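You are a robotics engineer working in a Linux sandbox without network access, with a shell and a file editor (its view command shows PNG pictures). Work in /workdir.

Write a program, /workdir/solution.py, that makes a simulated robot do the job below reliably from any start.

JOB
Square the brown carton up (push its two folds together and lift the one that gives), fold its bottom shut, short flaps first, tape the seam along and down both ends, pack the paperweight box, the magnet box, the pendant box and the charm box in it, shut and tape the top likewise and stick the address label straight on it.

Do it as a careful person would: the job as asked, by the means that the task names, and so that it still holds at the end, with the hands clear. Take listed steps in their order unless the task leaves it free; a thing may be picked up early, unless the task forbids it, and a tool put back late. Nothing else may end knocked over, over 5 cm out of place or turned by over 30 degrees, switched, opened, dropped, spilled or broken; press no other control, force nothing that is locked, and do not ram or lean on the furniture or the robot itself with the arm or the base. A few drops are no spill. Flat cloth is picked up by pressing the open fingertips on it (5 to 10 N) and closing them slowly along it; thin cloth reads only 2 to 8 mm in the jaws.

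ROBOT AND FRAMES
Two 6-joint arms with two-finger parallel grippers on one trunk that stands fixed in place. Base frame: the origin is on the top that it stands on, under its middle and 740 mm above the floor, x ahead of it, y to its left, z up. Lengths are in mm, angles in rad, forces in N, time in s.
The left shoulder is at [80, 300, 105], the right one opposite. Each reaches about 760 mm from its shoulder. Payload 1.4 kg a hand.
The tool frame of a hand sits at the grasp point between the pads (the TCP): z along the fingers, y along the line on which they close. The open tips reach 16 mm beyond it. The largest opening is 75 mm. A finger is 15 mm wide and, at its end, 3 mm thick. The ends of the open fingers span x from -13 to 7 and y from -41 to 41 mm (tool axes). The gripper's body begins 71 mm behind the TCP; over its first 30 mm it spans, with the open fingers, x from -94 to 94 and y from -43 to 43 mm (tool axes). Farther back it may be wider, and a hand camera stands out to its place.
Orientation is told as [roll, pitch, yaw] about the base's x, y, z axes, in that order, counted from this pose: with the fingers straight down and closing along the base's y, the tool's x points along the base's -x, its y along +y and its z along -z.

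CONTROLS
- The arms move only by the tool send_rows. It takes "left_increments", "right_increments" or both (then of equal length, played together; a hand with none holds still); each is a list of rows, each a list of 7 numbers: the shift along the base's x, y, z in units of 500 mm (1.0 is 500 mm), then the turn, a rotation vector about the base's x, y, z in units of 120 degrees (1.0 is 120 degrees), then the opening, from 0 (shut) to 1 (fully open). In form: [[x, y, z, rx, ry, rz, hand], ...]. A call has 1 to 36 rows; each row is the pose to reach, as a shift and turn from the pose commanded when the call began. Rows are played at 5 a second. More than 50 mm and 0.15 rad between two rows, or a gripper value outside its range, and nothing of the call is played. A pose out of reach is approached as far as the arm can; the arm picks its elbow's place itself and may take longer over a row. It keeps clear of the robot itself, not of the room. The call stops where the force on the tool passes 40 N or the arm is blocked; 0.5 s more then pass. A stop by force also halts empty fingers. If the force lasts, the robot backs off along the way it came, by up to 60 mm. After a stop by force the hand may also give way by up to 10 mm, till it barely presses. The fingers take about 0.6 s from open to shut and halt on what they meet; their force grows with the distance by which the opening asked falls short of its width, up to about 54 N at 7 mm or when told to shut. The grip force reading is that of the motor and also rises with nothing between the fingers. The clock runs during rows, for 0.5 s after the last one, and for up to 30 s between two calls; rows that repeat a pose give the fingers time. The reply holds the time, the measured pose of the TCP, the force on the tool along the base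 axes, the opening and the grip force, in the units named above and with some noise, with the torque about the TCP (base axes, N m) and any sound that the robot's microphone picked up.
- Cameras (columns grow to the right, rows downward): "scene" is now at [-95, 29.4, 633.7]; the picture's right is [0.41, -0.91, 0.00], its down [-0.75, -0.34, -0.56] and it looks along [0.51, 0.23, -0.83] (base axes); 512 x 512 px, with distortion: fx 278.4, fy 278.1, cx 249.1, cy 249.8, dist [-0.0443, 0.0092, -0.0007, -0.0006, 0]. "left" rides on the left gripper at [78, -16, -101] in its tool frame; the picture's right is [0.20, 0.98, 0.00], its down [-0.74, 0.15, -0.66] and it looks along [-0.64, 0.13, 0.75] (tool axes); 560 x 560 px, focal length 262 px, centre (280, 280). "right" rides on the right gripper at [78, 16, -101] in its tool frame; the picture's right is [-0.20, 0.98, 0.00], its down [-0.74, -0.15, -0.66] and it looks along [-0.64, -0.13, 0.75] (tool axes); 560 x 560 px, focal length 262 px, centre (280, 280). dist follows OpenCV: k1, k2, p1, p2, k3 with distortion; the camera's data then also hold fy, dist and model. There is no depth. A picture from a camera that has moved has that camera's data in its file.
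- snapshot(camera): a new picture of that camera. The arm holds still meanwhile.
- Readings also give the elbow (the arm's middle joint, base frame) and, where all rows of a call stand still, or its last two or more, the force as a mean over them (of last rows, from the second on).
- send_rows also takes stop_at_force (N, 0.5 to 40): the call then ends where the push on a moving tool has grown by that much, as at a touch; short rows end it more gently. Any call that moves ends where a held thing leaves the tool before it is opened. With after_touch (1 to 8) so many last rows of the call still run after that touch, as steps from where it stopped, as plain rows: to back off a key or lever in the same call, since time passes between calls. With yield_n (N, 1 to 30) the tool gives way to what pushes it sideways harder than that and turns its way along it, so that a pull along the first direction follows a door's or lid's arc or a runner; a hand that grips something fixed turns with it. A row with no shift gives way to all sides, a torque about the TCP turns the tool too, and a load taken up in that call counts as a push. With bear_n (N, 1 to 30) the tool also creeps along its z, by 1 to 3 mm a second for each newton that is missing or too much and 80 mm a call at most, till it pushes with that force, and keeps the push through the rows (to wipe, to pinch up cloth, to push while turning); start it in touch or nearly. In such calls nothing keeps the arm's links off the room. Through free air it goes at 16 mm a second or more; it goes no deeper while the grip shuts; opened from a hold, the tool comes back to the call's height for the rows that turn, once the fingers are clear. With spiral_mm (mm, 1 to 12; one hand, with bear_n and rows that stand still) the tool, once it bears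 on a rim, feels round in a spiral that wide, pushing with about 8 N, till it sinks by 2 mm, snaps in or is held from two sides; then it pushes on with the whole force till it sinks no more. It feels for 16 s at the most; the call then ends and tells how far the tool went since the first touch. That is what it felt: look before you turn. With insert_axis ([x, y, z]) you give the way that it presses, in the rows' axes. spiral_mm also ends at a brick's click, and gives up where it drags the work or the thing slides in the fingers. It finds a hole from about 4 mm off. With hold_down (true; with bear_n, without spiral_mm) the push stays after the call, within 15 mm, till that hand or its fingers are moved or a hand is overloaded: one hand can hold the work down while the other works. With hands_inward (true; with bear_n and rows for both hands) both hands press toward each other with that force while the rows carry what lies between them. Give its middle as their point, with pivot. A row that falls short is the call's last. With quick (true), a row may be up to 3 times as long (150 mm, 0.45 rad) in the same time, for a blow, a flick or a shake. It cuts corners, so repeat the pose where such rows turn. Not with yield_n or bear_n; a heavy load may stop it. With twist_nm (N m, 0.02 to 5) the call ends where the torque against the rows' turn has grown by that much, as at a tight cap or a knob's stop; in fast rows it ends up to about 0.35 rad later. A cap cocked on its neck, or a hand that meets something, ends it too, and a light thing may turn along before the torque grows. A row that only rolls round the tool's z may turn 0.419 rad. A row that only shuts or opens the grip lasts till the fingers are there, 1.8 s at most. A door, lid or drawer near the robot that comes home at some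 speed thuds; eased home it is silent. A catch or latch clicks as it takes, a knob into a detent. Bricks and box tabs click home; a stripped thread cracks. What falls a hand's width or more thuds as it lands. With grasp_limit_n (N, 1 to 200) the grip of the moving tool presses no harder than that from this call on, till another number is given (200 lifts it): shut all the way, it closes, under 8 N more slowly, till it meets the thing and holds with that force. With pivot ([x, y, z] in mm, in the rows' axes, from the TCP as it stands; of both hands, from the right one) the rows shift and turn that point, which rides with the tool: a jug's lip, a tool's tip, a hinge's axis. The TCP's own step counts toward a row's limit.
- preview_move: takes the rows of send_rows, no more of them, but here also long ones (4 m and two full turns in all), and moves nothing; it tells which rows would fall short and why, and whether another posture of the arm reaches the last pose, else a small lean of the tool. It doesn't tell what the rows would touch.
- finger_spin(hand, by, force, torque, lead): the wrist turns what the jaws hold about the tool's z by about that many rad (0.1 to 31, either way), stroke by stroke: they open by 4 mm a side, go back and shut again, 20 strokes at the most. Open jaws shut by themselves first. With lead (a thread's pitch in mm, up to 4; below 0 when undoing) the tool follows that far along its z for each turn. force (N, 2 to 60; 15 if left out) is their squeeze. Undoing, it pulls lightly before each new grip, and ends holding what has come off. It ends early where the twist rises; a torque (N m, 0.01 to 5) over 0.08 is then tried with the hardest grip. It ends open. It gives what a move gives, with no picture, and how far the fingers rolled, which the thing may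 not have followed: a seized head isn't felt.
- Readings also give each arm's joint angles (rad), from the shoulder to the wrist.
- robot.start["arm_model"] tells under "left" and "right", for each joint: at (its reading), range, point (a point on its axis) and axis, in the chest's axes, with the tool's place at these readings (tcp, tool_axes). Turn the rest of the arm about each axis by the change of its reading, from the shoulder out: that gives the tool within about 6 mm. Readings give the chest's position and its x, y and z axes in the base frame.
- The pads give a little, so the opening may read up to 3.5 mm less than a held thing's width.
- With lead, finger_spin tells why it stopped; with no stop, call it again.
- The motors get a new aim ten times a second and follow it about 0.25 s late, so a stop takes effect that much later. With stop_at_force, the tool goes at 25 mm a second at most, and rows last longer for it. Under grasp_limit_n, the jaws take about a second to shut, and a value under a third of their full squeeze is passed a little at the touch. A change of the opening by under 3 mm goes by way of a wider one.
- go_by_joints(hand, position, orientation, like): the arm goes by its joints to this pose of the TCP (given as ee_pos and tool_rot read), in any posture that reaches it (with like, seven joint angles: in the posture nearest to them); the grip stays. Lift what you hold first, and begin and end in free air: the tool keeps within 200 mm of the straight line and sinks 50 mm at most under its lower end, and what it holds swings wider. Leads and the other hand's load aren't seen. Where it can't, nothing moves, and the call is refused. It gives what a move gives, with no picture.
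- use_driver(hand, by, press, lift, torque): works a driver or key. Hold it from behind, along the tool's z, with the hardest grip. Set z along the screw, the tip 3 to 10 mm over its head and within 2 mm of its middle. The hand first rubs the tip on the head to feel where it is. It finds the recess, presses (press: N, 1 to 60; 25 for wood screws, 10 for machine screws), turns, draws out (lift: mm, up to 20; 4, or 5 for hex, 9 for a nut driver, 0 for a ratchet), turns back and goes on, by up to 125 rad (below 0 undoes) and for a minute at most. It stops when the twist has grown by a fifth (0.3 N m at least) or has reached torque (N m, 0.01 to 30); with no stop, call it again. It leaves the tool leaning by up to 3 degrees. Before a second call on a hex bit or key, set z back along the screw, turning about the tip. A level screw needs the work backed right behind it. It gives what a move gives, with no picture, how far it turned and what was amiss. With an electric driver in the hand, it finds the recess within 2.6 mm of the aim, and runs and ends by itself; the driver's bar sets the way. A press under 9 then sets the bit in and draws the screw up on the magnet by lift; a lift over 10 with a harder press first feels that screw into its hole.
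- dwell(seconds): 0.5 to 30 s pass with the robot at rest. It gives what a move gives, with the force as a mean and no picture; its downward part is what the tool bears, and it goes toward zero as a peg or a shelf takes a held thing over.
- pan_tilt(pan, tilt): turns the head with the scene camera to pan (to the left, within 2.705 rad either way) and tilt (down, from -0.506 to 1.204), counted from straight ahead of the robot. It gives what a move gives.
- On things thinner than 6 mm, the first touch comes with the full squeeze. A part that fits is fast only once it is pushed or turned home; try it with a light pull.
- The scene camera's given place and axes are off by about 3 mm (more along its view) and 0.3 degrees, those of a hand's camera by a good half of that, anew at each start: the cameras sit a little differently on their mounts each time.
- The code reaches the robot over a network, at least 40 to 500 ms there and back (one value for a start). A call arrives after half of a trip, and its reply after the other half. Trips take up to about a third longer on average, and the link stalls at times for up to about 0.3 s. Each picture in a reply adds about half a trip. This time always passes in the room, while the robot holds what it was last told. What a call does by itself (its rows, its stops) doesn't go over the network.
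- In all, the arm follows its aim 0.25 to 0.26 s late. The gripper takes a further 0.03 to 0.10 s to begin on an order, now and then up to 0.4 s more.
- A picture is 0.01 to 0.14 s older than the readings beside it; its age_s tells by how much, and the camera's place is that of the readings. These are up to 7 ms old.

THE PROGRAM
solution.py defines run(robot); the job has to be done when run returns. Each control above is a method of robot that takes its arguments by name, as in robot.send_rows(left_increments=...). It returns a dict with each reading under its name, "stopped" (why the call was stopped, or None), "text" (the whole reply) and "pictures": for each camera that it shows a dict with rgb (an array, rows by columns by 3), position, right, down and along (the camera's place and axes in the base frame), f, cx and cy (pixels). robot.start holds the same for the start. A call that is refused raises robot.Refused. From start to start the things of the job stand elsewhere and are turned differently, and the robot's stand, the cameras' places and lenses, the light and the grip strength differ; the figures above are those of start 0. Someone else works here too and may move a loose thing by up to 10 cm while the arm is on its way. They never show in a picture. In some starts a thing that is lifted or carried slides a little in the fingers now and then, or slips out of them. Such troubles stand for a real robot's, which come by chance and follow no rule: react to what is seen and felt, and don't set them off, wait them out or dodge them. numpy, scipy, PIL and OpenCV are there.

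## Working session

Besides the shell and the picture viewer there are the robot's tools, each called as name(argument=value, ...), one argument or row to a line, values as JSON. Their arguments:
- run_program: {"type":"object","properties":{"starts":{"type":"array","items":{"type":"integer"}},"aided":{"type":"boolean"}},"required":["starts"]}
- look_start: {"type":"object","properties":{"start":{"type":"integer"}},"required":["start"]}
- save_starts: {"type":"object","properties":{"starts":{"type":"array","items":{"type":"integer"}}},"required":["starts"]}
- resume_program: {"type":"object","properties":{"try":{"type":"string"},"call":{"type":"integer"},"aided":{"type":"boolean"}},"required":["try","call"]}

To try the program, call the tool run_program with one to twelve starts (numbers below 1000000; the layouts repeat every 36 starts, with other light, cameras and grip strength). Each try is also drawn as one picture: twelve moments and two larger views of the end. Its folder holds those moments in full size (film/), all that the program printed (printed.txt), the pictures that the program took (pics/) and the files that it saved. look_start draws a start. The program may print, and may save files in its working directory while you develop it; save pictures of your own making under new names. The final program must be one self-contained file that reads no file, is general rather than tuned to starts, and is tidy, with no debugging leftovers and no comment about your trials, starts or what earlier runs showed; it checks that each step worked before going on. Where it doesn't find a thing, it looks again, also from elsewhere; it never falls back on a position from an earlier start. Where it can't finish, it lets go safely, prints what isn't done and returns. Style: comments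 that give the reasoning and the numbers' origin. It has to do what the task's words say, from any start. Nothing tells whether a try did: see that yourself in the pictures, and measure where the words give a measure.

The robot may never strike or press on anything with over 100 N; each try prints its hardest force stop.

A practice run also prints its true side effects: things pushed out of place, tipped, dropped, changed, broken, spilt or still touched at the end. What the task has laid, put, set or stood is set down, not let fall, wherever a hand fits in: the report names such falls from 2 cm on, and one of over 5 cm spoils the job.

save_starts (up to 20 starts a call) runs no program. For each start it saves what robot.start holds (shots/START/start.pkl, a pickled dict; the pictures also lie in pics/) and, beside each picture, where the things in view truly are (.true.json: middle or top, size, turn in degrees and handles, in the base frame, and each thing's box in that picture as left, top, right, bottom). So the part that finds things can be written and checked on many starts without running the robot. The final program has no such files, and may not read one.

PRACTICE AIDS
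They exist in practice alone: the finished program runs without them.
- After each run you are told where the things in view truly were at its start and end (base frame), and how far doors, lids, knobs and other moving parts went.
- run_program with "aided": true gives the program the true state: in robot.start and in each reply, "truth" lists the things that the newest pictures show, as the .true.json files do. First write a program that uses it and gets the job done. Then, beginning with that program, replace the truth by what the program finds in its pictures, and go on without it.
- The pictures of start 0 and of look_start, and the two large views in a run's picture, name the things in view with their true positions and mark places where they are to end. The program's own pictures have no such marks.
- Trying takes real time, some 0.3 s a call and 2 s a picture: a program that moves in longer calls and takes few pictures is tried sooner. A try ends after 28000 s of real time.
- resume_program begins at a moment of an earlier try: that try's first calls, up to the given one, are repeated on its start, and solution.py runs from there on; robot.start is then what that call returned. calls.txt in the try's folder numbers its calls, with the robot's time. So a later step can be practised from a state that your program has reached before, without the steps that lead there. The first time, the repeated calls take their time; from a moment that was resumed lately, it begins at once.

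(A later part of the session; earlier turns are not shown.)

```bash
cd /workdir; ls; ls src dev; wc -l src/*.py; cat src/a_core.py
```

```text
dev
pics
runs
shots
solution.py
src
start0
tab.py
dev:
__pycache__
calfit.py
calfit2.py
calgun.py
calrun.py
cam.py
cloud.py
col.py
dv.py
ex1.py
ex2.py
ex3.py
ex4.py
ex5.py
ex6.py
ex7.py
f1.py
f2.py
f3.py
f4.py
f5.py
f6.py
f7.py
f8.py
f9.py
geo.py
gunfit.py
hx.py
k1.py
k2.py
kin.py
lastpics.py
layouts.py
log
mo.py
mock.py
mont.py
ov.py
placed80.pkl
plan.py
t1.py
t2.py
t3.py
t4.py

src:
a_core.py
b_sight.py
c_things.py
d_bench.py
e_carton.py
f_tools.py
g_run.py
  425 src/a_core.py
  323 src/b_sight.py
  119 src/c_things.py
  137 src/d_bench.py
  370 src/e_carton.py
  352 src/f_tools.py
   16 src/g_run.py
 1742 total
import numpy as np
import cv2
from scipy import ndimage, optimize
from scipy.spatial.transform import Rotation

# ---------------------------------------------------------------- geometry (mm, rad, N)

HANDS = ('left', 'right')
SIDE = {'left': 1, 'right': -1}
X, Y, UP = np.eye(3)
LEVEL = np.array([1., 1., 0.])
DEG = np.pi / 180
POINTING_DOWN = np.diag([-1., 1., -1.])     # the tool's axes at roll = pitch = yaw = 0


class Trouble(Exception):
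    """A step didn't work."""


def check(condition, what):
    if not condition:
        raise Trouble(what)


def vec(*a):
    return np.array(a, float)


def norm(v):
    return float(np.linalg.norm(v))


def unit(v):
    return np.asarray(v, float) / norm(v)


def heading(a):
    return vec(np.cos(a), np.sin(a), 0)


def angle_of(v):
    return float(np.arctan2(v[1], v[0]))


def wrap(a, period=2 * np.pi):
    return (a + period / 2) % period - period / 2


def turn(v):
    """Rotation matrix of a rotation vector."""
    return cv2.Rodrigues(np.asarray(v, float))[0]


def turn_of(R):
    return Rotation.from_matrix(R).as_rotvec()


def frame(z, x):
    """Axes with this z, and with x as near to the given one as can be."""
    z = unit(z)
    x = unit(x - z * (z @ x))
    return np.column_stack([x, np.cross(z, x), z])


def down(yaw, lean=0., toward=None):
    """Fingers down and closing across yaw, the tips leaning out toward a heading (yaw unless given)."""
    toward = yaw if toward is None else toward
    return turn(-lean * heading(toward + np.pi / 2)) @ turn(yaw * UP) @ POINTING_DOWN


# ---------------------------------------------------------------- the arms

# Link lengths and joint ranges are those of robot.start["arm_model"], with both arms in one sign convention.
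NOMINAL_BASE = {'left': vec(60, 300, 105), 'right': vec(60, -300, 105)}
BASE = dict(NOMINAL_BASE)
UPPER_ARM, FOREARM, FOREARM_BEND, WRIST = 264., 252.2, 0.2402, 74.
TCP_FROM_WRIST = vec(44, 0, 166.2)
LOW = vec(-2.583, -1.536, 0.035, -1.536, -1.536, -2.059)
HIGH = vec(2.583, 2.059, 3.054, 1.536, 1.536, 2.059)
STIFFNESS = vec(80, 80, 80, 10, 10, 10) * 1000      # N mm per rad: joint lag against the torque read
TIP = vec(0, 0, 16)                                 # the fingertips in the tool frame


def chain(hand, q):
    """TCP, tool axes, and a point on and the axis of each joint."""
    A = turn(q[0] * UP)
    shoulder = BASE[hand] + 20 * A[:, 0]
    elbow = shoulder + A @ turn(q[1] * Y) @ UP * UPPER_ARM
    pitch = elbow + A @ turn((q[1] + q[2] - FOREARM_BEND) * Y) @ UP * FOREARM
    H = A @ turn((q[1] + q[2] + q[3]) * Y)
    wrist = pitch + WRIST * H[:, 2]
    R = H @ turn(q[4] * X) @ turn(q[5] * UP)
    points = np.array([BASE[hand], shoulder, elbow, pitch, wrist, wrist])
    axes = np.array([UP, A[:, 1], A[:, 1], A[:, 1], H[:, 0], R[:, 2]])
    return wrist + R @ TCP_FROM_WRIST, R, points, axes


def joints_for(hand, p, R):
    """The joint angles for a pose, and how far they are from the ends of their ranges (below 0: out of reach)."""
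    d = p - R @ TCP_FROM_WRIST - BASE[hand]
    yaw = angle_of(d)
    M = turn(-yaw * UP) @ R
    pitch = (np.arctan2(M[0, 2], M[2, 2]) + np.pi / 4) % (2 * np.pi) - np.pi / 4
    out, up = np.hypot(d[0], d[1]) - 20 - WRIST * np.sin(pitch), d[2] - WRIST * np.cos(pitch)
    span = np.hypot(out, up)
    bend = np.arccos(np.clip((span ** 2 - UPPER_ARM ** 2 - FOREARM ** 2) / (2 * UPPER_ARM * FOREARM), -1, 1))
    shoulder = np.arctan2(out, up) - np.arctan2(FOREARM * np.sin(bend), UPPER_ARM + FOREARM * np.cos(bend))
    elbow = bend + FOREARM_BEND
    q = vec(yaw, shoulder, elbow, pitch - shoulder - elbow, np.arcsin(np.clip(-M[1, 2], -1, 1)),
            np.arctan2(M[1, 0], M[1, 1]))
    return q, min((q - LOW).min(), (HIGH - q).min(), (UPPER_ARM + FOREARM - span) / 100)


def reach(hand, aim):
    """joints_for an aim. High up or far out, the wrist can't bend enough for the fingers to point down: they then
    lean outward about the aim's point, till the wrist has 0.1 rad to spare."""
    R = aim.R
    for _ in range(30):
        q, margin = joints_for(hand, aim.p - R @ aim.at, R)
        over = q[3] - (HIGH[3] - .1)
        if over < .001:
            break
        R = turn(-min(.4 * over, .06) * heading(q[0] + np.pi / 2)) @ R
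    return q, margin


def torques(hand, q, force, at):
    """Joint torques with which the arm pushes with force at a point of the tool."""
    p, R, points, axes = chain(hand, q)
    return np.cross(axes, p + R @ at - points) @ force


def bearing(hand, p):
    return angle_of(p - BASE[hand])


class Aim:
    """Where a point of the tool (the fingertips unless given) is to be, the tool's axes, the opening in mm (None:
    as it is) and the force with which that point is to push there."""

    def __init__(self, p, R, gap=None, push=(0, 0, 0), at=TIP):
        self.p, self.R, self.gap, self.push, self.at = np.array(p, float), R, gap, np.array(push, float), at

    def but(self, shift=0., **changes):
        a = Aim(self.p + shift, self.R, self.gap, self.push, self.at)
        a.__dict__.update(changes)
        return a

    def back(self, by):
        """The same, drawn back along the fingers and not pushing."""
        return self.but(-by * self.R[:, 2], push=np.zeros(3))


# Balls (x, y, z, radius) that cover a finger and the rest of the hand, in the tool frame, and the camera's mast.
# The sizes are those of the robot's own parts as its cameras show them.
FINGER_BALLS = np.array([(-2, 2, 7, 9), (-8, 3, -12, 15), (-18, 4, -38, 24), (-55, 2, -47, 19), (-80, 2, -54, 13)], float)
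HAND_BALLS = np.array([(x, y, -77, 24) for x in (-10, -44, -77) for y in (-25, 25)]
                      + [(-44, 0, -120, 34), (-44, 0, -166, 36), (25, 0, -118, 12), (52, 0, -113, 17)], float)
CAMERA_BALL = {'left': vec(86, -17, -111, 22), 'right': vec(86, 17, -111, 22)}
MAST_BALLS = np.array([(0, 0, 30, 52), (0, 0, 90, 48), (-130, 0, 640, 90)]
                      + [(-160 * t, 0, 130 + 490 * t, 24) for t in np.linspace(0, 1, 14)])
ARM_BALLS = 16      # the last balls of Arms.balls: from the wrist's motor back to the foot


def gaps_between(A, B):
    return np.linalg.norm(A[:, None, :3] - B[None, :, :3], axis=2) - A[:, None, 3] - B[None, :, 3]


class Block:
    """An upright box to keep clear of: its middle on the table, heading, length, width and height."""

    def __init__(self, middle, yaw, *size):
        self.middle, self.R, self.half = vec(*middle[:2], size[2] / 2), turn(yaw * UP), vec(*size) / 2

    @staticmethod
    def around(parts, yaw):
        points = np.vstack(parts) @ turn(yaw * UP)
        low, high = points.min(0), points.max(0)
        return Block(turn(yaw * UP) @ (low + high) / 2, yaw, *(high - low)[:2], high[2])

    def floor(self):
        """Points all over its footprint, as balls without a radius."""
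        steps = np.linspace(-1, 1, 13)
        return np.c_[(self.middle + vec(*[(x, y, -1) for x in steps for y in steps]) * self.half @ self.R.T), np.zeros(169)]

    def gaps(self, balls):
        d = np.abs((balls[:, :3] - self.middle) @ self.R) - self.half
        return np.linalg.norm(np.maximum(d, 0), axis=1) + np.minimum(d.max(1), 0) - balls[:, 3]


class Arms:
    """Moves both arms. The joints are springs of known stiffness, so a force is had by commanding the joints
    beyond the pose by torque / stiffness, and a surface is felt by how far the tool stays behind. All angles kept
    here are true ones: the reading plus that joint's offset."""

    def __init__(self, robot):
        self.robot, self.reply = robot, robot.start
        BASE.update(NOMINAL_BASE)
        self.offset = {h: np.zeros(6) for h in HANDS}
        self.shift = {h: np.zeros(3) for h in HANDS}
        self.sent = {h: self.joints(h) for h in HANDS}
        self.aim = {h: Aim(self.point(h), self.axes(h), 75.) for h in HANDS}
        self.load = dict.fromkeys(HANDS)            # weight of a held tool and where in the tool frame it acts
        self.held = dict.fromkeys(HANDS, np.zeros((0, 4)))      # balls that cover what the hand holds
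        self.blocks = {}
        self.sounds = []

    def call(self, name, **arguments):
        self.reply = getattr(self.robot, name)(**arguments)
        for line in self.reply['text'].split('\n'):
            if line.startswith('heard:'):
                self.sounds += line[6:].replace(',', ' ').split()
        return self.reply

    def heard(self):
        """The sounds since this was last asked."""
        sounds, self.sounds = self.sounds, []
        return sounds

    def joints(self, hand):
        R = Rotation.from_euler('xyz', self.reply[hand + '_tool_rot']).as_matrix() @ POINTING_DOWN
        return joints_for(hand, self.reply[hand + '_ee_pos'] + self.shift[hand], R)[0] + self.offset[hand]

    def axes(self, hand):
        return chain(hand, self.joints(hand))[1]

    def point(self, hand, at=TIP):
        p, R = chain(hand, self.joints(hand))[:2]
        return p + R @ at

    def gap(self, hand):
        return self.reply[hand + '_gripper_width']

    def force(self, hand):
        return np.array(self.reply[hand + '_ft_force'])

    def set_offset(self, hand, offset, shift):
        self.shift[hand], BASE[hand] = shift, NOMINAL_BASE[hand] + shift
        self.sent[hand] = self.sent[hand] + offset - self.offset[hand]
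        self.offset[hand] = offset
        self.aim[hand] = Aim(*chain(hand, self.sent[hand])[:2], self.aim[hand].gap, at=0 * X)

    def command(self, hand, aim):
        q, margin = reach(hand, aim)
        if margin < -0.1:
            raise Trouble(f'the {hand} hand cannot reach {aim.p.round()} {q.round(2)}')
        torque = torques(hand, q, aim.push, aim.at)
        if self.load[hand]:
            torque = torque + torques(hand, q, self.load[hand][0] * UP, self.load[hand][1])
        return np.clip(q + torque / STIFFNESS, LOW + .02 + self.offset[hand], HIGH - .02 + self.offset[hand])

    def between(self, hand, start, q0, end, t, by_joints):
        if by_joints:
            return q0 + t * (self.command(hand, end) - q0)
        p0 = start.p + start.R @ (end.at - start.at)
        R = turn(t * turn_of(end.R @ start.R.T)) @ start.R
        aim = Aim(p0 + t * (end.p - p0), R, None, start.push + t * (end.push - start.push), end.at)
        return self.command(hand, aim) + (1 - t) * (q0 - self.command(hand, start))     # a change of load fades in

    def move(self, left=None, right=None, speed=150., spin=.65, by_joints=False, rest=0):
        """Takes each hand through an aim or a list of aims; the two lists are kept in step. Speeds are per
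        second; rest is a number of rows for which the last pose is kept."""
        ways = {h: w if isinstance(w, list) else [w] for h, w in zip(HANDS, (left, right)) if w is not None}
        rows, last = {h: [] for h in ways}, dict(self.sent)
        for i in range(max(map(len, ways.values()))):
            ends = {h: w[min(i, len(w) - 1)] for h, w in ways.items()}
            ends = {h: a if a.gap is not None else a.but(gap=self.aim[h].gap) for h, a in ends.items()}
            count = 1
            while True:
                part = {h: [self.between(h, self.aim[h], last[h], ends[h], (k + 1) / count, by_joints)
                            for k in range(count)] for h in ways}
                over = max(self.excess(h, [last[h]] + part[h], speed, spin) for h in ways)
                if over <= 1:
                    break
                if count > 150:
                    raise Trouble('the way to a pose passes a twist of the wrist')
                count = max(count + 1, int(np.ceil(count * over)))
            for h in ways:
                gaps = np.linspace(self.aim[h].gap, ends[h].gap, count + 1)[1:]
                rows[h] += zip(part[h], gaps)
                self.aim[h], last[h] = ends[h], part[h][-1]
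        self.play({h: r + r[-1:] * rest for h, r in rows.items()})

    def follow(self, *stages, **options):
        """move, through stages that each hold an aim for every hand that takes part."""
        self.move(**{h: [stage[h] for stage in stages] for h in stages[0]}, **options)

    def settle(self, along=np.ones(3), speed=80, **aims):
        """Goes to the aims, then on by what friction and sag have left of the way. Returns those additions."""
        self.move(**aims, speed=speed)
        extra = {h: along * np.clip(a.p - self.point(h, a.at), -20, 20) for h, a in aims.items()}
        self.move(**{h: a.but(extra[h]) for h, a in aims.items()}, speed=speed)
        return extra

    def as_read(self, hand, q):
        p, R = chain(hand, q - self.offset[hand])[:2]
        return p - self.shift[hand], R

    def excess(self, hand, qs, speed, spin):
        """The longest of these rows, in parts of what is allowed (five rows a second, 50 mm and 0.15 rad at most)."""
        poses = [self.as_read(hand, q) for q in qs]
        return max(max(norm(b[0] - a[0]) / min(speed / 5, 49), norm(turn_of(b[1] @ a[1].T)) / min(spin / 5, .148))
                   for a, b in zip(poses, poses[1:]))

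    def play(self, rows):
        for first in range(0, len(next(iter(rows.values()))), 36):
            arguments = {}
            for h, r in rows.items():
                p0, R0 = self.as_read(h, self.sent[h])
                arguments[h + '_increments'] = [
                    [*((p - p0) / 500).tolist(), *(turn_of(R @ R0.T) / (120 * DEG)).tolist(), float(gap / 75)]
                    for (p, R), gap in ((self.as_read(h, q), gap) for q, gap in r[first:first + 36])]
                self.sent[h] = r[first:first + 36][-1][0]
            reply = self.call('send_rows', **arguments)
            if reply['stopped'] or 'out of reach' in reply['text']:
                why = reply['stopped'] or next(s for s in reply['text'].split('\n') if 'out of reach' in s)
                for h in rows:
                    self.relax(h)
                raise Trouble(f'a move ended early ({why})')

    def relax(self, hand):
        """After a call that ended early, makes the commanded pose a known one again: where the hand is."""
        self.aim[hand] = Aim(self.point(hand), self.axes(hand), self.aim[hand].gap)
        self.sent[hand] = self.command(hand, self.aim[hand])
        p, R = self.as_read(hand, self.sent[hand])
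        try:
            self.call('go_by_joints', hand=hand, position=p.tolist(),
                      orientation=Rotation.from_matrix(R @ POINTING_DOWN).as_euler('xyz').tolist())
        except self.robot.Refused:
            self.sent[hand] = self.joints(hand)

    def grip(self, hand, gap):
        self.move(**{hand: self.aim[hand].but(gap=gap)}, rest=3)

    def balls(self, hand, q, gap=None):
        """Balls that cover the arm and what it holds."""
        p, R, (foot, shoulder, elbow, pitch, wrist, _), axes = chain(hand, q)
        finger = FINGER_BALLS + vec(0, (self.aim[hand].gap if gap is None else gap) / 2, 0, 0)
        tool = np.vstack([self.held[hand], finger, finger * vec(1, -1, 1, 1), HAND_BALLS, CAMERA_BALL[hand]])
        forearm = turn(FOREARM_BEND * axes[1]) @ (pitch - elbow) * np.cos(FOREARM_BEND)     # it is set off the elbow
        arm = [(*(wrist - 58 * axes[4]), 44), (*((pitch + wrist) / 2 - 40 * axes[4]), 38), (*pitch, 40)]
        arm += [(*(pitch - t * forearm), 34) for t in (.17, .34, .5, .67, .84)] + [(*(pitch - forearm), 46), (*elbow, 46)]
        arm += [(*(elbow + t * (shoulder - elbow)), 36) for t in (.2, .4, .6, .8, 1)] + [(*(foot - 55 * UP), 46)]
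        return np.vstack([np.c_[p + tool[:, :3] @ R.T, tool[:, 3]], arm])

    def clearances(self, hand, q, fixed, gap=None, touching=()):
        """Gaps to the table, to what stands behind the robot, to fixed balls, to the arm itself, to the space over
        the arm's foot (where a pose no longer fixes the posture) and to each block."""
        B = self.balls(hand, q, gap)
        out = (chain(hand, q)[2][4] - BASE[hand]) @ heading(q[0])
        return vec((B[:-3, 2] - B[:-3, 3]).min(), (B[:, 0] - B[:, 3]).min() + 170, gaps_between(B, fixed).min(),
                   gaps_between(B[:-ARM_BALLS], B[-7:]).min(), out - 130,
                   *(k.gaps(B[:-2]).min() for name, k in self.blocks.items() if name not in touching))

    def crowding(self, *stages, touching=(), alone=False):
        """How ill the arms fit into these stages: the sum of the squares by which each clearance, and the joints'
        margin at 200 mm per rad, falls short of 25 mm. A lean that the reach forces on a hand counts likewise.
        With alone, an arm that has no aim in a stage is taken to be out of the way."""
        total = 0
        for stage in stages:
            postures = {h: reach(h, aim) for h, aim in stage.items()}
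            for h, (q, margin) in postures.items():
                other = HANDS[h == 'left']
                fixed = (np.vstack([MAST_BALLS, self.balls(other, postures[other][0], stage[other].gap)]) if other in stage
                         else MAST_BALLS if alone else self.fixed_balls(h))
                room = np.r_[200 * margin, 25 - 100 * norm(chain(h, q)[1] - stage[h].R),
                             self.clearances(h, q, fixed, stage[h].gap, touching)]
                total += (np.maximum(25 - room, 0) ** 2 + 10 * np.minimum(room, 0) ** 2).sum()
        return total

    def fixed_balls(self, hand):
        other = HANDS[hand == 'left']
        return np.vstack([MAST_BALLS, self.balls(other, self.joints(other))])

    def route(self, hand, aim):
        """Joint angles through which the arm gets to an aim, 25 mm clear of everything (less only of what it is
        nearer to at the start or the end): straight, or else along two random trees grown from both ends."""
        start, end, fixed = self.sent[hand], self.command(hand, aim), self.fixed_balls(hand)
        gap = max(self.aim[hand].gap, aim.gap or 0)
        at_end = self.clearances(hand, end, fixed, gap)
        if at_end[2] < 3:
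            raise Trouble(f'the {hand} hand has no room at {aim.p.round()}')
        need = np.minimum(25, np.minimum(self.clearances(hand, start, fixed, gap), at_end) - 2)
        lever = vec(500, 500, 400, 250, 200, 150)       # mm that a part of the hand moves per rad of each joint

        def free(a, b):
            steps = int(norm((b - a) * lever) / 20) + 2
            order = sorted(range(1, steps + 1), key=lambda k: -(k & -k))        # coarse ones first
            return all((self.clearances(hand, a + (b - a) * k / steps, fixed, gap) >= need).all() for k in order)

        def nearest(ways, q):
            return ways[np.linalg.norm((np.array([way[-1] for way in ways]) - q) * lever, axis=1).argmin()]

        if free(start, end):
            return []
        chance, trees = np.random.default_rng(0), ([[start]], [[end]])      # each tree as the ways from its root
        for k in range(4000):
            own, other = trees[k % 2], trees[1 - k % 2]
            target = start + (end - start) * chance.random() + chance.normal(size=6) * (100 + k / 5) / lever
            way = nearest(own, target)
            step = np.clip(target, LOW + .12, HIGH - .12) - way[-1]
            node = way[-1] + step * min(1, 150 / norm(step * lever))
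            if free(way[-1], node):
                own.append(way + [node])
                rest = nearest(other, node)
                if free(node, rest[-1]):
                    way, short = (own[-1] + rest[::-1])[::1 - 2 * (k % 2)], []
                    while len(way) > 1:         # corners are cut where that is free
                        way = way[next(i for i in range(len(way) - 1, 0, -1) if i == 1 or free(way[0], way[i])):]
                        short.append(way[0])
                    return short[:-1]
        raise Trouble(f'there is no free way for the {hand} hand to {aim.p.round()}')

    def travel(self, **aims):
        """Takes the hands to these aims round whatever is in the way, one after the other."""
        order = list(aims)
        try:
            detour = self.route(order[0], aims[order[0]])
        except Trouble:
            order.reverse()
            detour = self.route(order[0], aims[order[0]])
        for h in order:
            detour = detour if h == order[0] else self.route(h, aims[h])
            self.move(**{h: [Aim(*chain(h, q)[:2], at=0 * X) for q in detour] + [aims[h]]},
                      by_joints=True, speed=230, spin=.73)
```

```bash
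cd /workdir; cat src/b_sight.py src/c_things.py
```

```text
# ---------------------------------------------------------------- pictures

# A pixel's tint is log(red / green), log(blue / green), each less that of the table top in the same camera, which
# takes out the light and the camera's cast. A colour is a direction of tint in degrees, a tolerance, and the least
# and greatest strength; the least is about half that of the pure colour, so an outline falls where the edge is.
COLOURS = {'card': (-52, 20, .22, 9), 'wood': (-57, 25, .135, .31), 'floor': (-45, 40, .06, .16),
           'red': (-3, 17, .35, 9), 'roll': (-50, 24, .2, 9), 'paperweight box': (175, 35, .27, 9),
           'magnet box': (-32, 12, .42, 9), 'pendant box': (-97, 22, .33, 9), 'charm box': (105, 35, .24, 9)}
GOODS = tuple(name for name in COLOURS if name.endswith('box'))
CIRCLE = np.array([heading(a) for a in np.arange(20) * np.pi / 10])


class Picture:
    """A picture with its camera's place; balls cover the robot as it stood."""

    def __init__(self, camera, data, balls):
        self.camera, self.balls = camera, balls
        self.log = np.log(cv2.GaussianBlur(data['rgb'].astype(np.float32), (0, 0), .6) + 4)
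        self.given = np.array(data['position']), frame(data['along'], np.array(data['right']))
        self.position, self.axes = self.given
        self.focal, self.centre = vec(data['f'], data.get('fy', data['f'])), vec(data['cx'], data['cy'])
        self.distortion = np.array(data.get('dist', np.zeros(5)))
        self.table = np.zeros(3, np.float32)        # the table top's log colour

    def distorted(self, u):
        k1, k2, p1, p2, k3 = self.distortion
        x, y, r = u[..., :1], u[..., 1:], np.minimum((u * u).sum(-1, keepdims=True), 4)
        return u * (1 + r * (k1 + r * (k2 + r * k3)) + 2 * (p1 * y + p2 * x)) + r * vec(p2, p1)

    def pixels(self, points):
        d = (points - self.position) @ self.axes
        return self.centre + self.focal * self.distorted(np.clip(d[..., :2] / np.maximum(d[..., 2:], 1e-3), -4, 4))

    def onto(self, pixels, z):
        """Where the rays of these pixels come down to the height z (far off if they don't)."""
        seen = u = ((pixels - self.centre) / self.focal).reshape(-1, 2)
        for _ in range(4):
            u = u + seen - self.distorted(u)
        rays = np.c_[u, np.ones(len(u))] @ self.axes.T
        return self.position + rays * (self.position[2] - z) / np.maximum(-rays[:, 2:], 1e-3)

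    def sample(self, image, points):
        """The image's values at a grid of points; 0 where they are out of view."""
        u = (self.pixels(points) - .5).astype(np.float32)
        return cv2.remap(image.astype(np.float32), u[..., 0], u[..., 1], cv2.INTER_LINEAR)

    def mask(self, colour):
        """How far each pixel, from 0 to 1, is of a colour."""
        log = self.log - self.table
        red, blue, light = log[..., 0] - log[..., 1], log[..., 2] - log[..., 1], log[..., 1]
        strength = np.hypot(red, blue)
        if colour == 'table':
            return ((strength < .06) & (abs(light) < .4)).astype(np.float32)
        if colour == 'dark':
            return ((strength < .25) & (light < -.5)).astype(np.float32)
        if colour == 'white':       # paper is lighter than the table by 0.25 and bluer by 0.04; its print is closed over
            white = (strength < .15) & (light + 2 * blue > .17)
            return cv2.morphologyEx(white.astype(np.float32), cv2.MORPH_CLOSE, np.ones((3, 3)))
        hue, tolerance, least, most = COLOURS[colour]
        right = (abs(wrap(np.arctan2(blue, red) - hue * DEG)) < tolerance * DEG) & (strength < most)
        mask = right * np.clip((strength / least - .75) * 2, 0, 1)
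        return np.maximum(mask, holes(mask)) if colour in GOODS else mask       # the emblem is part of its box

    def cover(self, parts):
        """The pixels that these convex parts cover."""
        image = np.zeros(self.log.shape[:2], np.uint8)
        for part in parts:
            if ((part - self.position) @ self.axes[:, 2]).min() > 5:
                cv2.fillConvexPoly(image, cv2.convexHull(self.pixels(part).astype(np.int32)), 1)
        return image

    def robot(self):
        """The pixels that the robot may hide; what rides with the camera needs no margin."""
        away = np.linalg.norm(self.balls[:, :3] - self.position, axis=1)
        return self.cover(b[:3] + (b[3] + 8 * (d > 180)) * CIRCLE @ frame(b[:3] - self.position, vec(.3, .5, .8)).T
                          for b, d in zip(self.balls, away) if d > b[3] + 20)


def holes(mask):
    return ndimage.binary_fill_holes(mask > .5) & (mask <= .5)


def grid(x0, x1, y0, y1, z, cell):
    """Points on a level plane, x by rows and y by columns."""
    x, y = np.meshgrid(np.arange(x0, x1, cell), np.arange(y0, y1, cell), indexing='ij')
    return np.dstack([x, y, 0 * x + z])


def slab(middle, yaw, length, width, z0, z1):
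    """The corners of an upright box."""
    corners = np.array([(x * length / 2, y * width / 2, z) for x in (-1, 1) for y in (-1, 1) for z in (z0, z1)])
    return vec(*middle[:2], 0) + corners @ turn(yaw * UP).T


class View:
    """The surroundings of a shape in one picture, in cells of about cell mm, for comparing outlines."""

    def __init__(self, picture, mask, hidden, parts, cell):
        self.picture, points = picture, np.vstack(parts)
        per_mm = picture.focal[0] / norm(points.mean(0) - picture.position)
        u, margin = picture.pixels(points), (12 + 5 * cell) * per_mm
        self.corner = np.clip(u.min(0) - margin, 0, mask.shape[0] - 8).astype(int)
        end = np.clip(u.max(0) + margin, self.corner + 8, mask.shape[0]).astype(int)
        self.size = np.maximum((end - self.corner) / max(cell * per_mm, 1), 4).astype(int)
        self.scale = self.size / (end - self.corner)
        window = np.s_[self.corner[1]:end[1], self.corner[0]:end[0]]
        self.mask, self.known = (cv2.resize(a[window].astype(np.float32), tuple(self.size), interpolation=cv2.INTER_AREA)
                                 for a in (mask, np.maximum(1 - hidden, mask)))

    def draw(self, parts):
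        image = np.zeros(4 * self.size[::-1], np.uint8)         # four times as fine, for parts of a cell
        for part in parts:
            u = (self.picture.pixels(part) - self.corner) * self.scale * 4 - .5
            cv2.fillConvexPoly(image, cv2.convexHull((u * 16).astype(np.int32)), 255, shift=4)
        return cv2.resize(image, tuple(self.size), interpolation=cv2.INTER_AREA) / np.float32(255)

    def misfit(self, parts):
        return cv2.GaussianBlur(self.draw(parts) * self.known - self.mask, (0, 0), 1.1).ravel()

    def overlap(self, parts):
        """Cells that both the shape and the colour cover, and those that either does near the shape."""
        drawn = self.draw(parts)
        near = cv2.dilate(drawn, np.ones((9, 9))) > 0
        return vec(np.minimum(drawn * self.known, self.mask).sum(), np.maximum(drawn * self.known, self.mask)[near].sum())


def fit(pictures, colour, shape, guess, steps, others=(), cells=(12, 5, 2)):
    """The numbers for which shape(numbers), a list of convex parts, best covers a colour, and the share of overlap.
    Each of steps moves the outline by about 1 mm. The robot and the other parts given may hide some of it."""
    x, steps = np.array(guess, float), np.array(steps, float)
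    layers = [(p, p.mask(colour) * (1 - p.cover(others)), p.robot() | p.cover(others)) for p in pictures]
    for cell in cells:
        for _ in range(10):
            views = [View(*layer, shape(x), cell) for layer in layers]

            def misfit(at):
                parts = shape(at)
                return np.concatenate([v.misfit(parts) for v in views])

            now = misfit(x)
            slopes = np.column_stack([misfit(x + d / 2) - misfit(x - d / 2) for d in np.diag(steps * cell)])
            change = np.clip(np.linalg.solve(slopes.T @ slopes + .15 * np.eye(len(x)), -slopes.T @ now), -2.5, 2.5)
            x += change * steps * cell
            if abs(change).max() < .12:
                break
    both, either = sum(v.overlap(shape(x)) for v in views)
    return x, both / (either + 10)


def search(pictures, z, layers, within):
    """The places and headings at which patterns, drawn round the origin, best match their colours at the height z.
    Layers holds for each colour its convex parts and those that cover them."""
    cell, half = 5, 48
    points, maps = grid(*within, z, cell), []
    for colour, _, _ in layers:
        masks = [(p, p.mask(colour)) for p in pictures]
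        votes = sum(p.sample(2 * m - np.maximum(1 - p.robot(), m), points) for p, m in masks)
        maps.append(np.pad(np.clip(votes, -1, 1), half))
    yaws, scores = np.arange(60) * np.pi / 30, []
    for yaw in yaws:
        score = 0
        for votes, (_, parts, covers) in zip(maps, layers):
            pattern = np.zeros((2 * half + 1,) * 2, np.float32)
            for part, value in [(p, 1) for p in parts] + [(p, 0) for p in covers]:
                u = (part @ turn(yaw * UP).T)[:, 1::-1] / cell + half
                cv2.fillConvexPoly(pattern, cv2.convexHull(u.round().astype(np.int32)), value)
            rim = cv2.dilate(pattern, np.ones((7, 7))) - pattern        # there the colour must end
            score = score + cv2.matchTemplate(votes, pattern - rim / 2, cv2.TM_CCORR) / pattern.sum()
        scores.append(score)
    scores, found = np.array(scores), []
    for _ in range(3):
        k, i, j = np.unravel_index(scores.argmax(), scores.shape)
        found.append(vec(*points[i, j, :2], yaws[k]))
        scores[:, max(i - 10, 0):i + 11, max(j - 10, 0):j + 11] = -9       # the next lies at least 50 mm away
    return found


# ---------------------------------------------------------------- the cameras, and the arms' true place

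LANDMARK_HEIGHT = {**dict.fromkeys(GOODS, 48), 'hub': 54}


def landmarks(picture):
    """The pixels of the goods' emblems and of the tape roll's hub. Each is a hole in another colour, and so is
    wholly in view if it is found at all. Its middle is taken on its own level, not in the slanted picture."""
    found = {}
    for name, z in LANDMARK_HEIGHT.items():
        hue, tolerance, least, _ = COLOURS['roll' if name == 'hub' else name]
        log = picture.log - picture.table
        red, blue = log[..., 0] - log[..., 1], log[..., 2] - log[..., 1]
        outer = (abs(wrap(np.arctan2(blue, red) - hue * DEG)) < tolerance * DEG) & (np.hypot(red, blue) > least)
        inner = picture.mask('red') > .5 if name == 'hub' else (np.hypot(red, blue) < .2) & (log[..., 1] > 0)
        labels, _ = ndimage.label(holes(outer))
        for k, window in enumerate(ndimage.find_objects(labels), 1):
            hole = labels[window] == k
            if hole.sum() < 12 or inner[window][hole].mean() < .4:
                continue
            points = picture.onto(np.argwhere(hole)[:, ::-1] + vec(window[1].start, window[0].start) + .5, z)
            depth = (points - picture.position) @ picture.axes[:, 2]
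            area = depth ** 3 / picture.focal.prod() / (picture.position[2] - z)        # of each pixel, on that level
            middle = area @ points / area.sum()
            usual = 4400 if name == 'hub' else 650      # mm2: a disc 75 mm across; a star or a round figure
            if abs(np.log(area.sum() / usual)) < (.4 if name == 'hub' else 1.1) and middle[0] > 20 and depth.max() < 1200:
                found[name] = picture.pixels(middle)
    return found


class Eyes:
    """Takes pictures, and finds how far the cameras and the joints are from where they are read."""

    def __init__(self, arms):
        self.arms, self.pan = arms, None
        self.error = {c: np.zeros(6) for c in ('scene', *HANDS)}        # shift and turn of each camera on its mount
        self.tables = {c: [] for c in self.error}
        self.mount = {}
        for h in HANDS:
            p, R = chain(h, arms.joints(h))[:2]
            position, axes = Picture(h, arms.reply['pictures'][h], None).given
            self.mount[h] = (position - p) @ R, R.T @ axes

    def turn_head(self, pan):
        if pan != self.pan:
            self.arms.call('pan_tilt', pan=float(pan), tilt=.95)        # that tilt looks at the middle of the table
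            self.pan = pan

    def look(self, camera):
        data = self.arms.robot.snapshot(camera=camera)['pictures'][camera]
        picture = Picture(camera, data, np.vstack([self.arms.balls(h, self.arms.joints(h)) for h in HANDS]))
        if camera in HANDS:
            R = picture.axes @ self.mount[camera][1].T
            picture.joints = joints_for(camera, picture.position - R @ self.mount[camera][0] + self.arms.shift[camera], R)[0]
        self.place(picture)
        points = grid(-40, 380, -340, 340, 0, 6)        # the arms stand on the table, so it spans this much
        seen = picture.sample(picture.log, points)[picture.sample(1 - picture.robot(), points) > .99]
        grey = seen[(np.hypot(*(seen[:, ::2] - seen[:, 1:2]).T) < .18) & (seen[:, 1] > 4.4)]
        if len(grey) > 250:
            self.tables[camera].append(np.median(grey, 0))
        picture.table = np.median(self.tables[camera] or self.tables['scene'], 0)
        return picture

    def place(self, picture, error=None, offset=None, shift=0.):
        """Sets a picture's camera where it truly was."""
        error = self.error[picture.camera] if error is None else error
        position, axes = picture.given
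        if picture.camera in HANDS:
            offset = self.arms.offset[picture.camera] if offset is None else offset
            p, R = chain(picture.camera, picture.joints + offset)[:2]
            position, axes = p + shift + R @ self.mount[picture.camera][0], R @ self.mount[picture.camera][1]
        picture.position, picture.axes = position + axes @ error[:3], axes @ turn(error[3:])

    def look_round(self):
        pictures = []
        for pan in (-.75, .75, 0):
            self.turn_head(pan)
            pictures.append(self.look('scene'))
        return pictures

    def viewpoints(self, hand, target, count, chance):
        """Poses, as unlike as chance makes them, in which a hand's camera sees a target beyond the fingertips."""
        arms, found = self.arms, []
        sight = frame(vec(-.35, 0, .94), X)             # in the tool frame: the upper half of the picture
        nearest = max(170, norm(target - BASE[hand]) - 480)
        fixed = arms.fixed_balls(hand)
        for _ in range(4000):
            toward = unit(chance.normal(size=3) - 1.2 * UP)
            aim = Aim(target - toward * chance.uniform(nearest, nearest + 170),
                      frame(toward, chance.normal(size=3)) @ sight.T, 75., at=self.mount[hand][0])
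            q, margin = joints_for(hand, aim.p - aim.R @ aim.at, aim.R)
            if toward[2] < -.4 and margin > .12 and aim.p[2] < 480 and arms.clearances(hand, q, fixed, 75).min() > 30:
                found.append((q, aim))
                if len(found) == count:
                    break
        return found

    def tour(self, hand, targets):
        """Pictures of the targets from many postures of an arm, the nearer target twice as often."""
        arms, chance, pictures = self.arms, np.random.default_rng(1), []
        near, far = sorted(targets, key=lambda t: norm(t - BASE[hand] * vec(1, .4, 1)))
        poses = self.viewpoints(hand, near, 9, chance) + self.viewpoints(hand, far, 5, chance)
        while poses:
            poses.sort(key=lambda pose: norm((pose[0] - arms.sent[hand]) * vec(3, 2, 2, 1, 1, 1)))
            try:
                arms.travel(**{hand: poses.pop(0)[1]})
            except Trouble:
                continue
            pictures.append(self.look(hand))
        return pictures

    def adjust(self, pictures, home):
        """Fits the landmarks' places, the cameras' errors, the joints' offsets and a shift of each arm's foot to
        the pictures; returns the median miss in pixels. Each unknown is counted in its usual size: 3 mm and 0.3
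        degrees for the head's camera, half that for a hand's, 0.7 degrees for the big joints and 2 for the wrist's.
        At the home posture the readings are true to 3 mm along the table, which ties the shift to the offsets."""
        seen = [(p, landmarks(p)) for p in pictures]
        rough = {n: np.median([p.onto(f[n], z)[0] for p, f in seen if n in f], 0)
                 for n, z in LANDMARK_HEIGHT.items() if any(n in f for _, f in seen)}
        seen = [(p, {n: u for n, u in f.items() if norm(p.onto(u, rough[n][2])[0] - rough[n]) < 130}) for p, f in seen]
        camera_size, joint_size = vec(3, 3, 3, .3 * DEG, .3 * DEG, .3 * DEG), vec(.7, .7, .7, 2, 2, 2) * DEG

        def unpack(x):
            errors = {'scene': (x[:6] * camera_size,)}
            for h, y in zip(HANDS, (x[6:21], x[21:36])):
                moved = chain(h, home[h] + y[6:12] * joint_size)[0] - chain(h, home[h])[0]
                errors[h] = y[:6] * camera_size * .6, y[6:12] * joint_size, (3 * y[12:] - moved) * vec(1, 1, 0) + y[14] * UP
            return errors, {n: p + d * vec(100, 100, 1) for (n, p), d in zip(rough.items(), x[36:].reshape(-1, 3))}

        def misses(x):
            errors, places = unpack(x)
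            for p, _ in seen:
                self.place(p, *errors[p.camera])
            return np.concatenate([p.pixels(places[n]) - u for p, f in seen for n, u in f.items()])

        x = np.zeros(36 + 3 * len(rough))
        for trusted in (30, 6, 2):      # pixels; a greater miss, as of a thing moved meanwhile, counts ever less
            x = optimize.least_squares(lambda x: np.r_[trusted * np.arctan(misses(x) / trusted) / 1.2, x], x,
                                       max_nfev=12, ftol=1e-3).x
        miss, errors = np.median(abs(misses(x))), unpack(x)[0]
        self.error = {c: e[0] for c, e in errors.items()}
        for h in HANDS:
            self.arms.set_offset(h, *errors[h][1:])
        return miss


# ---------------------------------------------------------------- the things

# Sizes are measured on the things. A pose is x, y and a heading, followed by whatever else of the thing can change.
LONG, SHORT, FLAP = 203., 143., 70.         # the carton from hinge to hinge, and a flap
BODY, CARD = 104., 4.                       # its height when shut, and the thickness of the card
FLAT, OPEN = 339., 241.                     # from fold to fold when flat; its height with the flaps of both ends open


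def at(pose, x=0., y=0., z=0.):
    """A point given in the axes of a pose."""
    return vec(pose[0], pose[1], z) + x * heading(pose[2]) + y * heading(pose[2] + np.pi / 2)


def flat_shape(pose):
    """The flat carton, heading from the fold that stays down to the one that gives; its bottom flaps lie to the right."""
    return [slab(pose, pose[2], FLAT, OPEN, 0, 11)]


def tube_shape(pose):
    """The opened carton on its front wall, heading as when flat; then the angle to which the short walls have risen."""
    x, z = (SHORT + CARD) * np.cos(pose[3]), (SHORT + CARD) * np.sin(pose[3])
    return [np.array([at(pose, s * (LONG + CARD) / 2 + t * x, y, t * z)
                      for s in (-1, 1) for t in (0, 1) for y in (-OPEN / 2, OPEN / 2)])]


def box_shape(pose, top):
    """The upright carton, heading along its seam; then how far the upper flaps are folded: the long ones on the left
    and the right, and the short ones."""
    parts = [slab(pose, pose[2], LONG + CARD, SHORT + CARD, 0, top)]
    for s, long_angle in zip((1, -1), pose[3:5]):
        parts.append(np.array([at(pose, x, s * ((SHORT + CARD) / 2 - r * np.sin(long_angle)), top - 2 + r * np.cos(long_angle))
                               for x in (-LONG / 2, LONG / 2) for r in (0, FLAP)]))
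        parts.append(np.array([at(pose, s * ((LONG + CARD) / 2 - r * np.sin(pose[5])), y, top - 5 + r * np.cos(pose[5]))
                               for y in (-SHORT / 2, SHORT / 2) for r in (0, FLAP)]))
    return parts


def good_shape(pose):
    return [slab(pose, pose[2], 54, 54, 8, 48)]


def board_shape(pose):
    return [slab(pose, pose[2], 200, 200, 0, 8)]


# The tape gun lies on its side and heads toward its roller. Its red parts are the handle and the hub of the roll.
GUN_RED = [slab((-88, -18), 0, 130, 20, 17, 41), vec(37, 8.5, 54) + 37.5 * CIRCLE]
GUN_ROLL = np.vstack([vec(37, 8.5, z) + 54 * CIRCLE for z in (4, 54)])
GUN_GRIP, GUN_ROLLER, ROLLER_RADIUS = vec(-40, -18, 29), vec(141, -50, 29), 12.5


def gun_shape(pose, parts=GUN_RED):
    return [at(pose) + part @ turn(pose[2] * UP).T for part in parts]


def gun_bulk(pose):
    return gun_shape(pose, GUN_RED + [GUN_ROLL, slab((125, -35), 0, 58, 56, 2, 56)])


LABEL_LENGTH, LABEL_WIDTH, FEEDER_TOP = 114., 76., 75.


def label_shape(pose, z=FEEDER_TOP):
    """The label, heading toward the end that stands out over the feeder."""
    return [slab(pose, pose[2], LABEL_LENGTH, LABEL_WIDTH, z, z + .3)]


def feeder_shape(pose):
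    return [slab(at(pose, -26), pose[2], 118, 120, 0, FEEDER_TOP)]


def label_bulk(pose):
    return label_shape(pose) + feeder_shape(pose)


class Kind:
    """How a thing is recognised: the colour and shape that are compared, the change of each of the pose's numbers
    that moves its outline by 1 mm, the turn after which it looks the same, and all that it fills."""

    def __init__(self, colour, shape, steps, symmetry, bulk=None, least=.7, cells=(12, 5, 2)):
        self.colour, self.shape, self.steps, self.symmetry = colour, shape, (1, 1, *steps), symmetry
        self.bulk, self.least, self.cells = bulk or shape, least, cells


ON_FLAPS = BODY + FLAP
KINDS = {'flat': Kind('card', flat_shape, (.006,), np.pi, least=.8),
         'tube': Kind('card', tube_shape, (.006, .008), np.pi, least=.85),
         'upturned': Kind('card', lambda pose: box_shape(pose, ON_FLAPS), (.008, .02, .02, .02), np.pi, least=.85),
         'upright': Kind('card', lambda pose: box_shape(pose, BODY), (.008, .02, .02, .02), np.pi, least=.85),
         'gun': Kind('red', gun_shape, (.008,), 2 * np.pi, gun_bulk, least=.55),
         'label': Kind('white', label_shape, (.02,), 2 * np.pi, label_bulk, least=.55, cells=(8, 4, 2)),
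         'board': Kind('wood', board_shape, (.008,), np.pi / 2, least=.55),
         **{name: Kind(name, good_shape, (.03,), np.pi / 2, least=.5, cells=(8, 4, 2)) for name in GOODS}}


def table_edges(pictures):
    """The table's front, right and left edge: where, going outward, grey gives way to the floor's beige."""
    points = grid(0, 800, -1000, 1000, 0, 5)
    votes = np.clip(sum(p.sample((p.mask('table') - 2 * p.mask('floor')) * (1 - p.robot()), points) for p in pictures), -2, 1)
    front = 5 * np.cumsum(votes[:, 130:270].sum(1)).argmax()
    across = votes[:front // 5].sum(0)
    return front, -5 * np.cumsum(across[200::-1]).argmax(), 5 * np.cumsum(across[200:]).argmax()


def slot_side(pictures, pose):
    """1 if the flat carton heads as its pose says, -1 if the other way. The slots between the flaps of its upper
    layer are dark lines that lie 30 mm from the middle, toward the fold that stays down."""
    depth = np.zeros(2)
    for p in pictures:
        light, known = p.log[..., 1], (1 - p.robot())
        for k, side in enumerate((-30, 30)):
            for y in (-85, 85):
                points = np.array([[at(pose, side + dx, y + dy, 10) for dx in range(-16, 17)] for dy in range(-24, 25, 3)])
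                if p.sample(known, points).min() > .99:
                    profile = p.sample(light, points).mean(0)
                    depth[k] = max(depth[k], min(profile[:6].mean(), profile[-6:].mean()) - profile.min())
    return 1 if depth[0] >= depth[1] else -1
```

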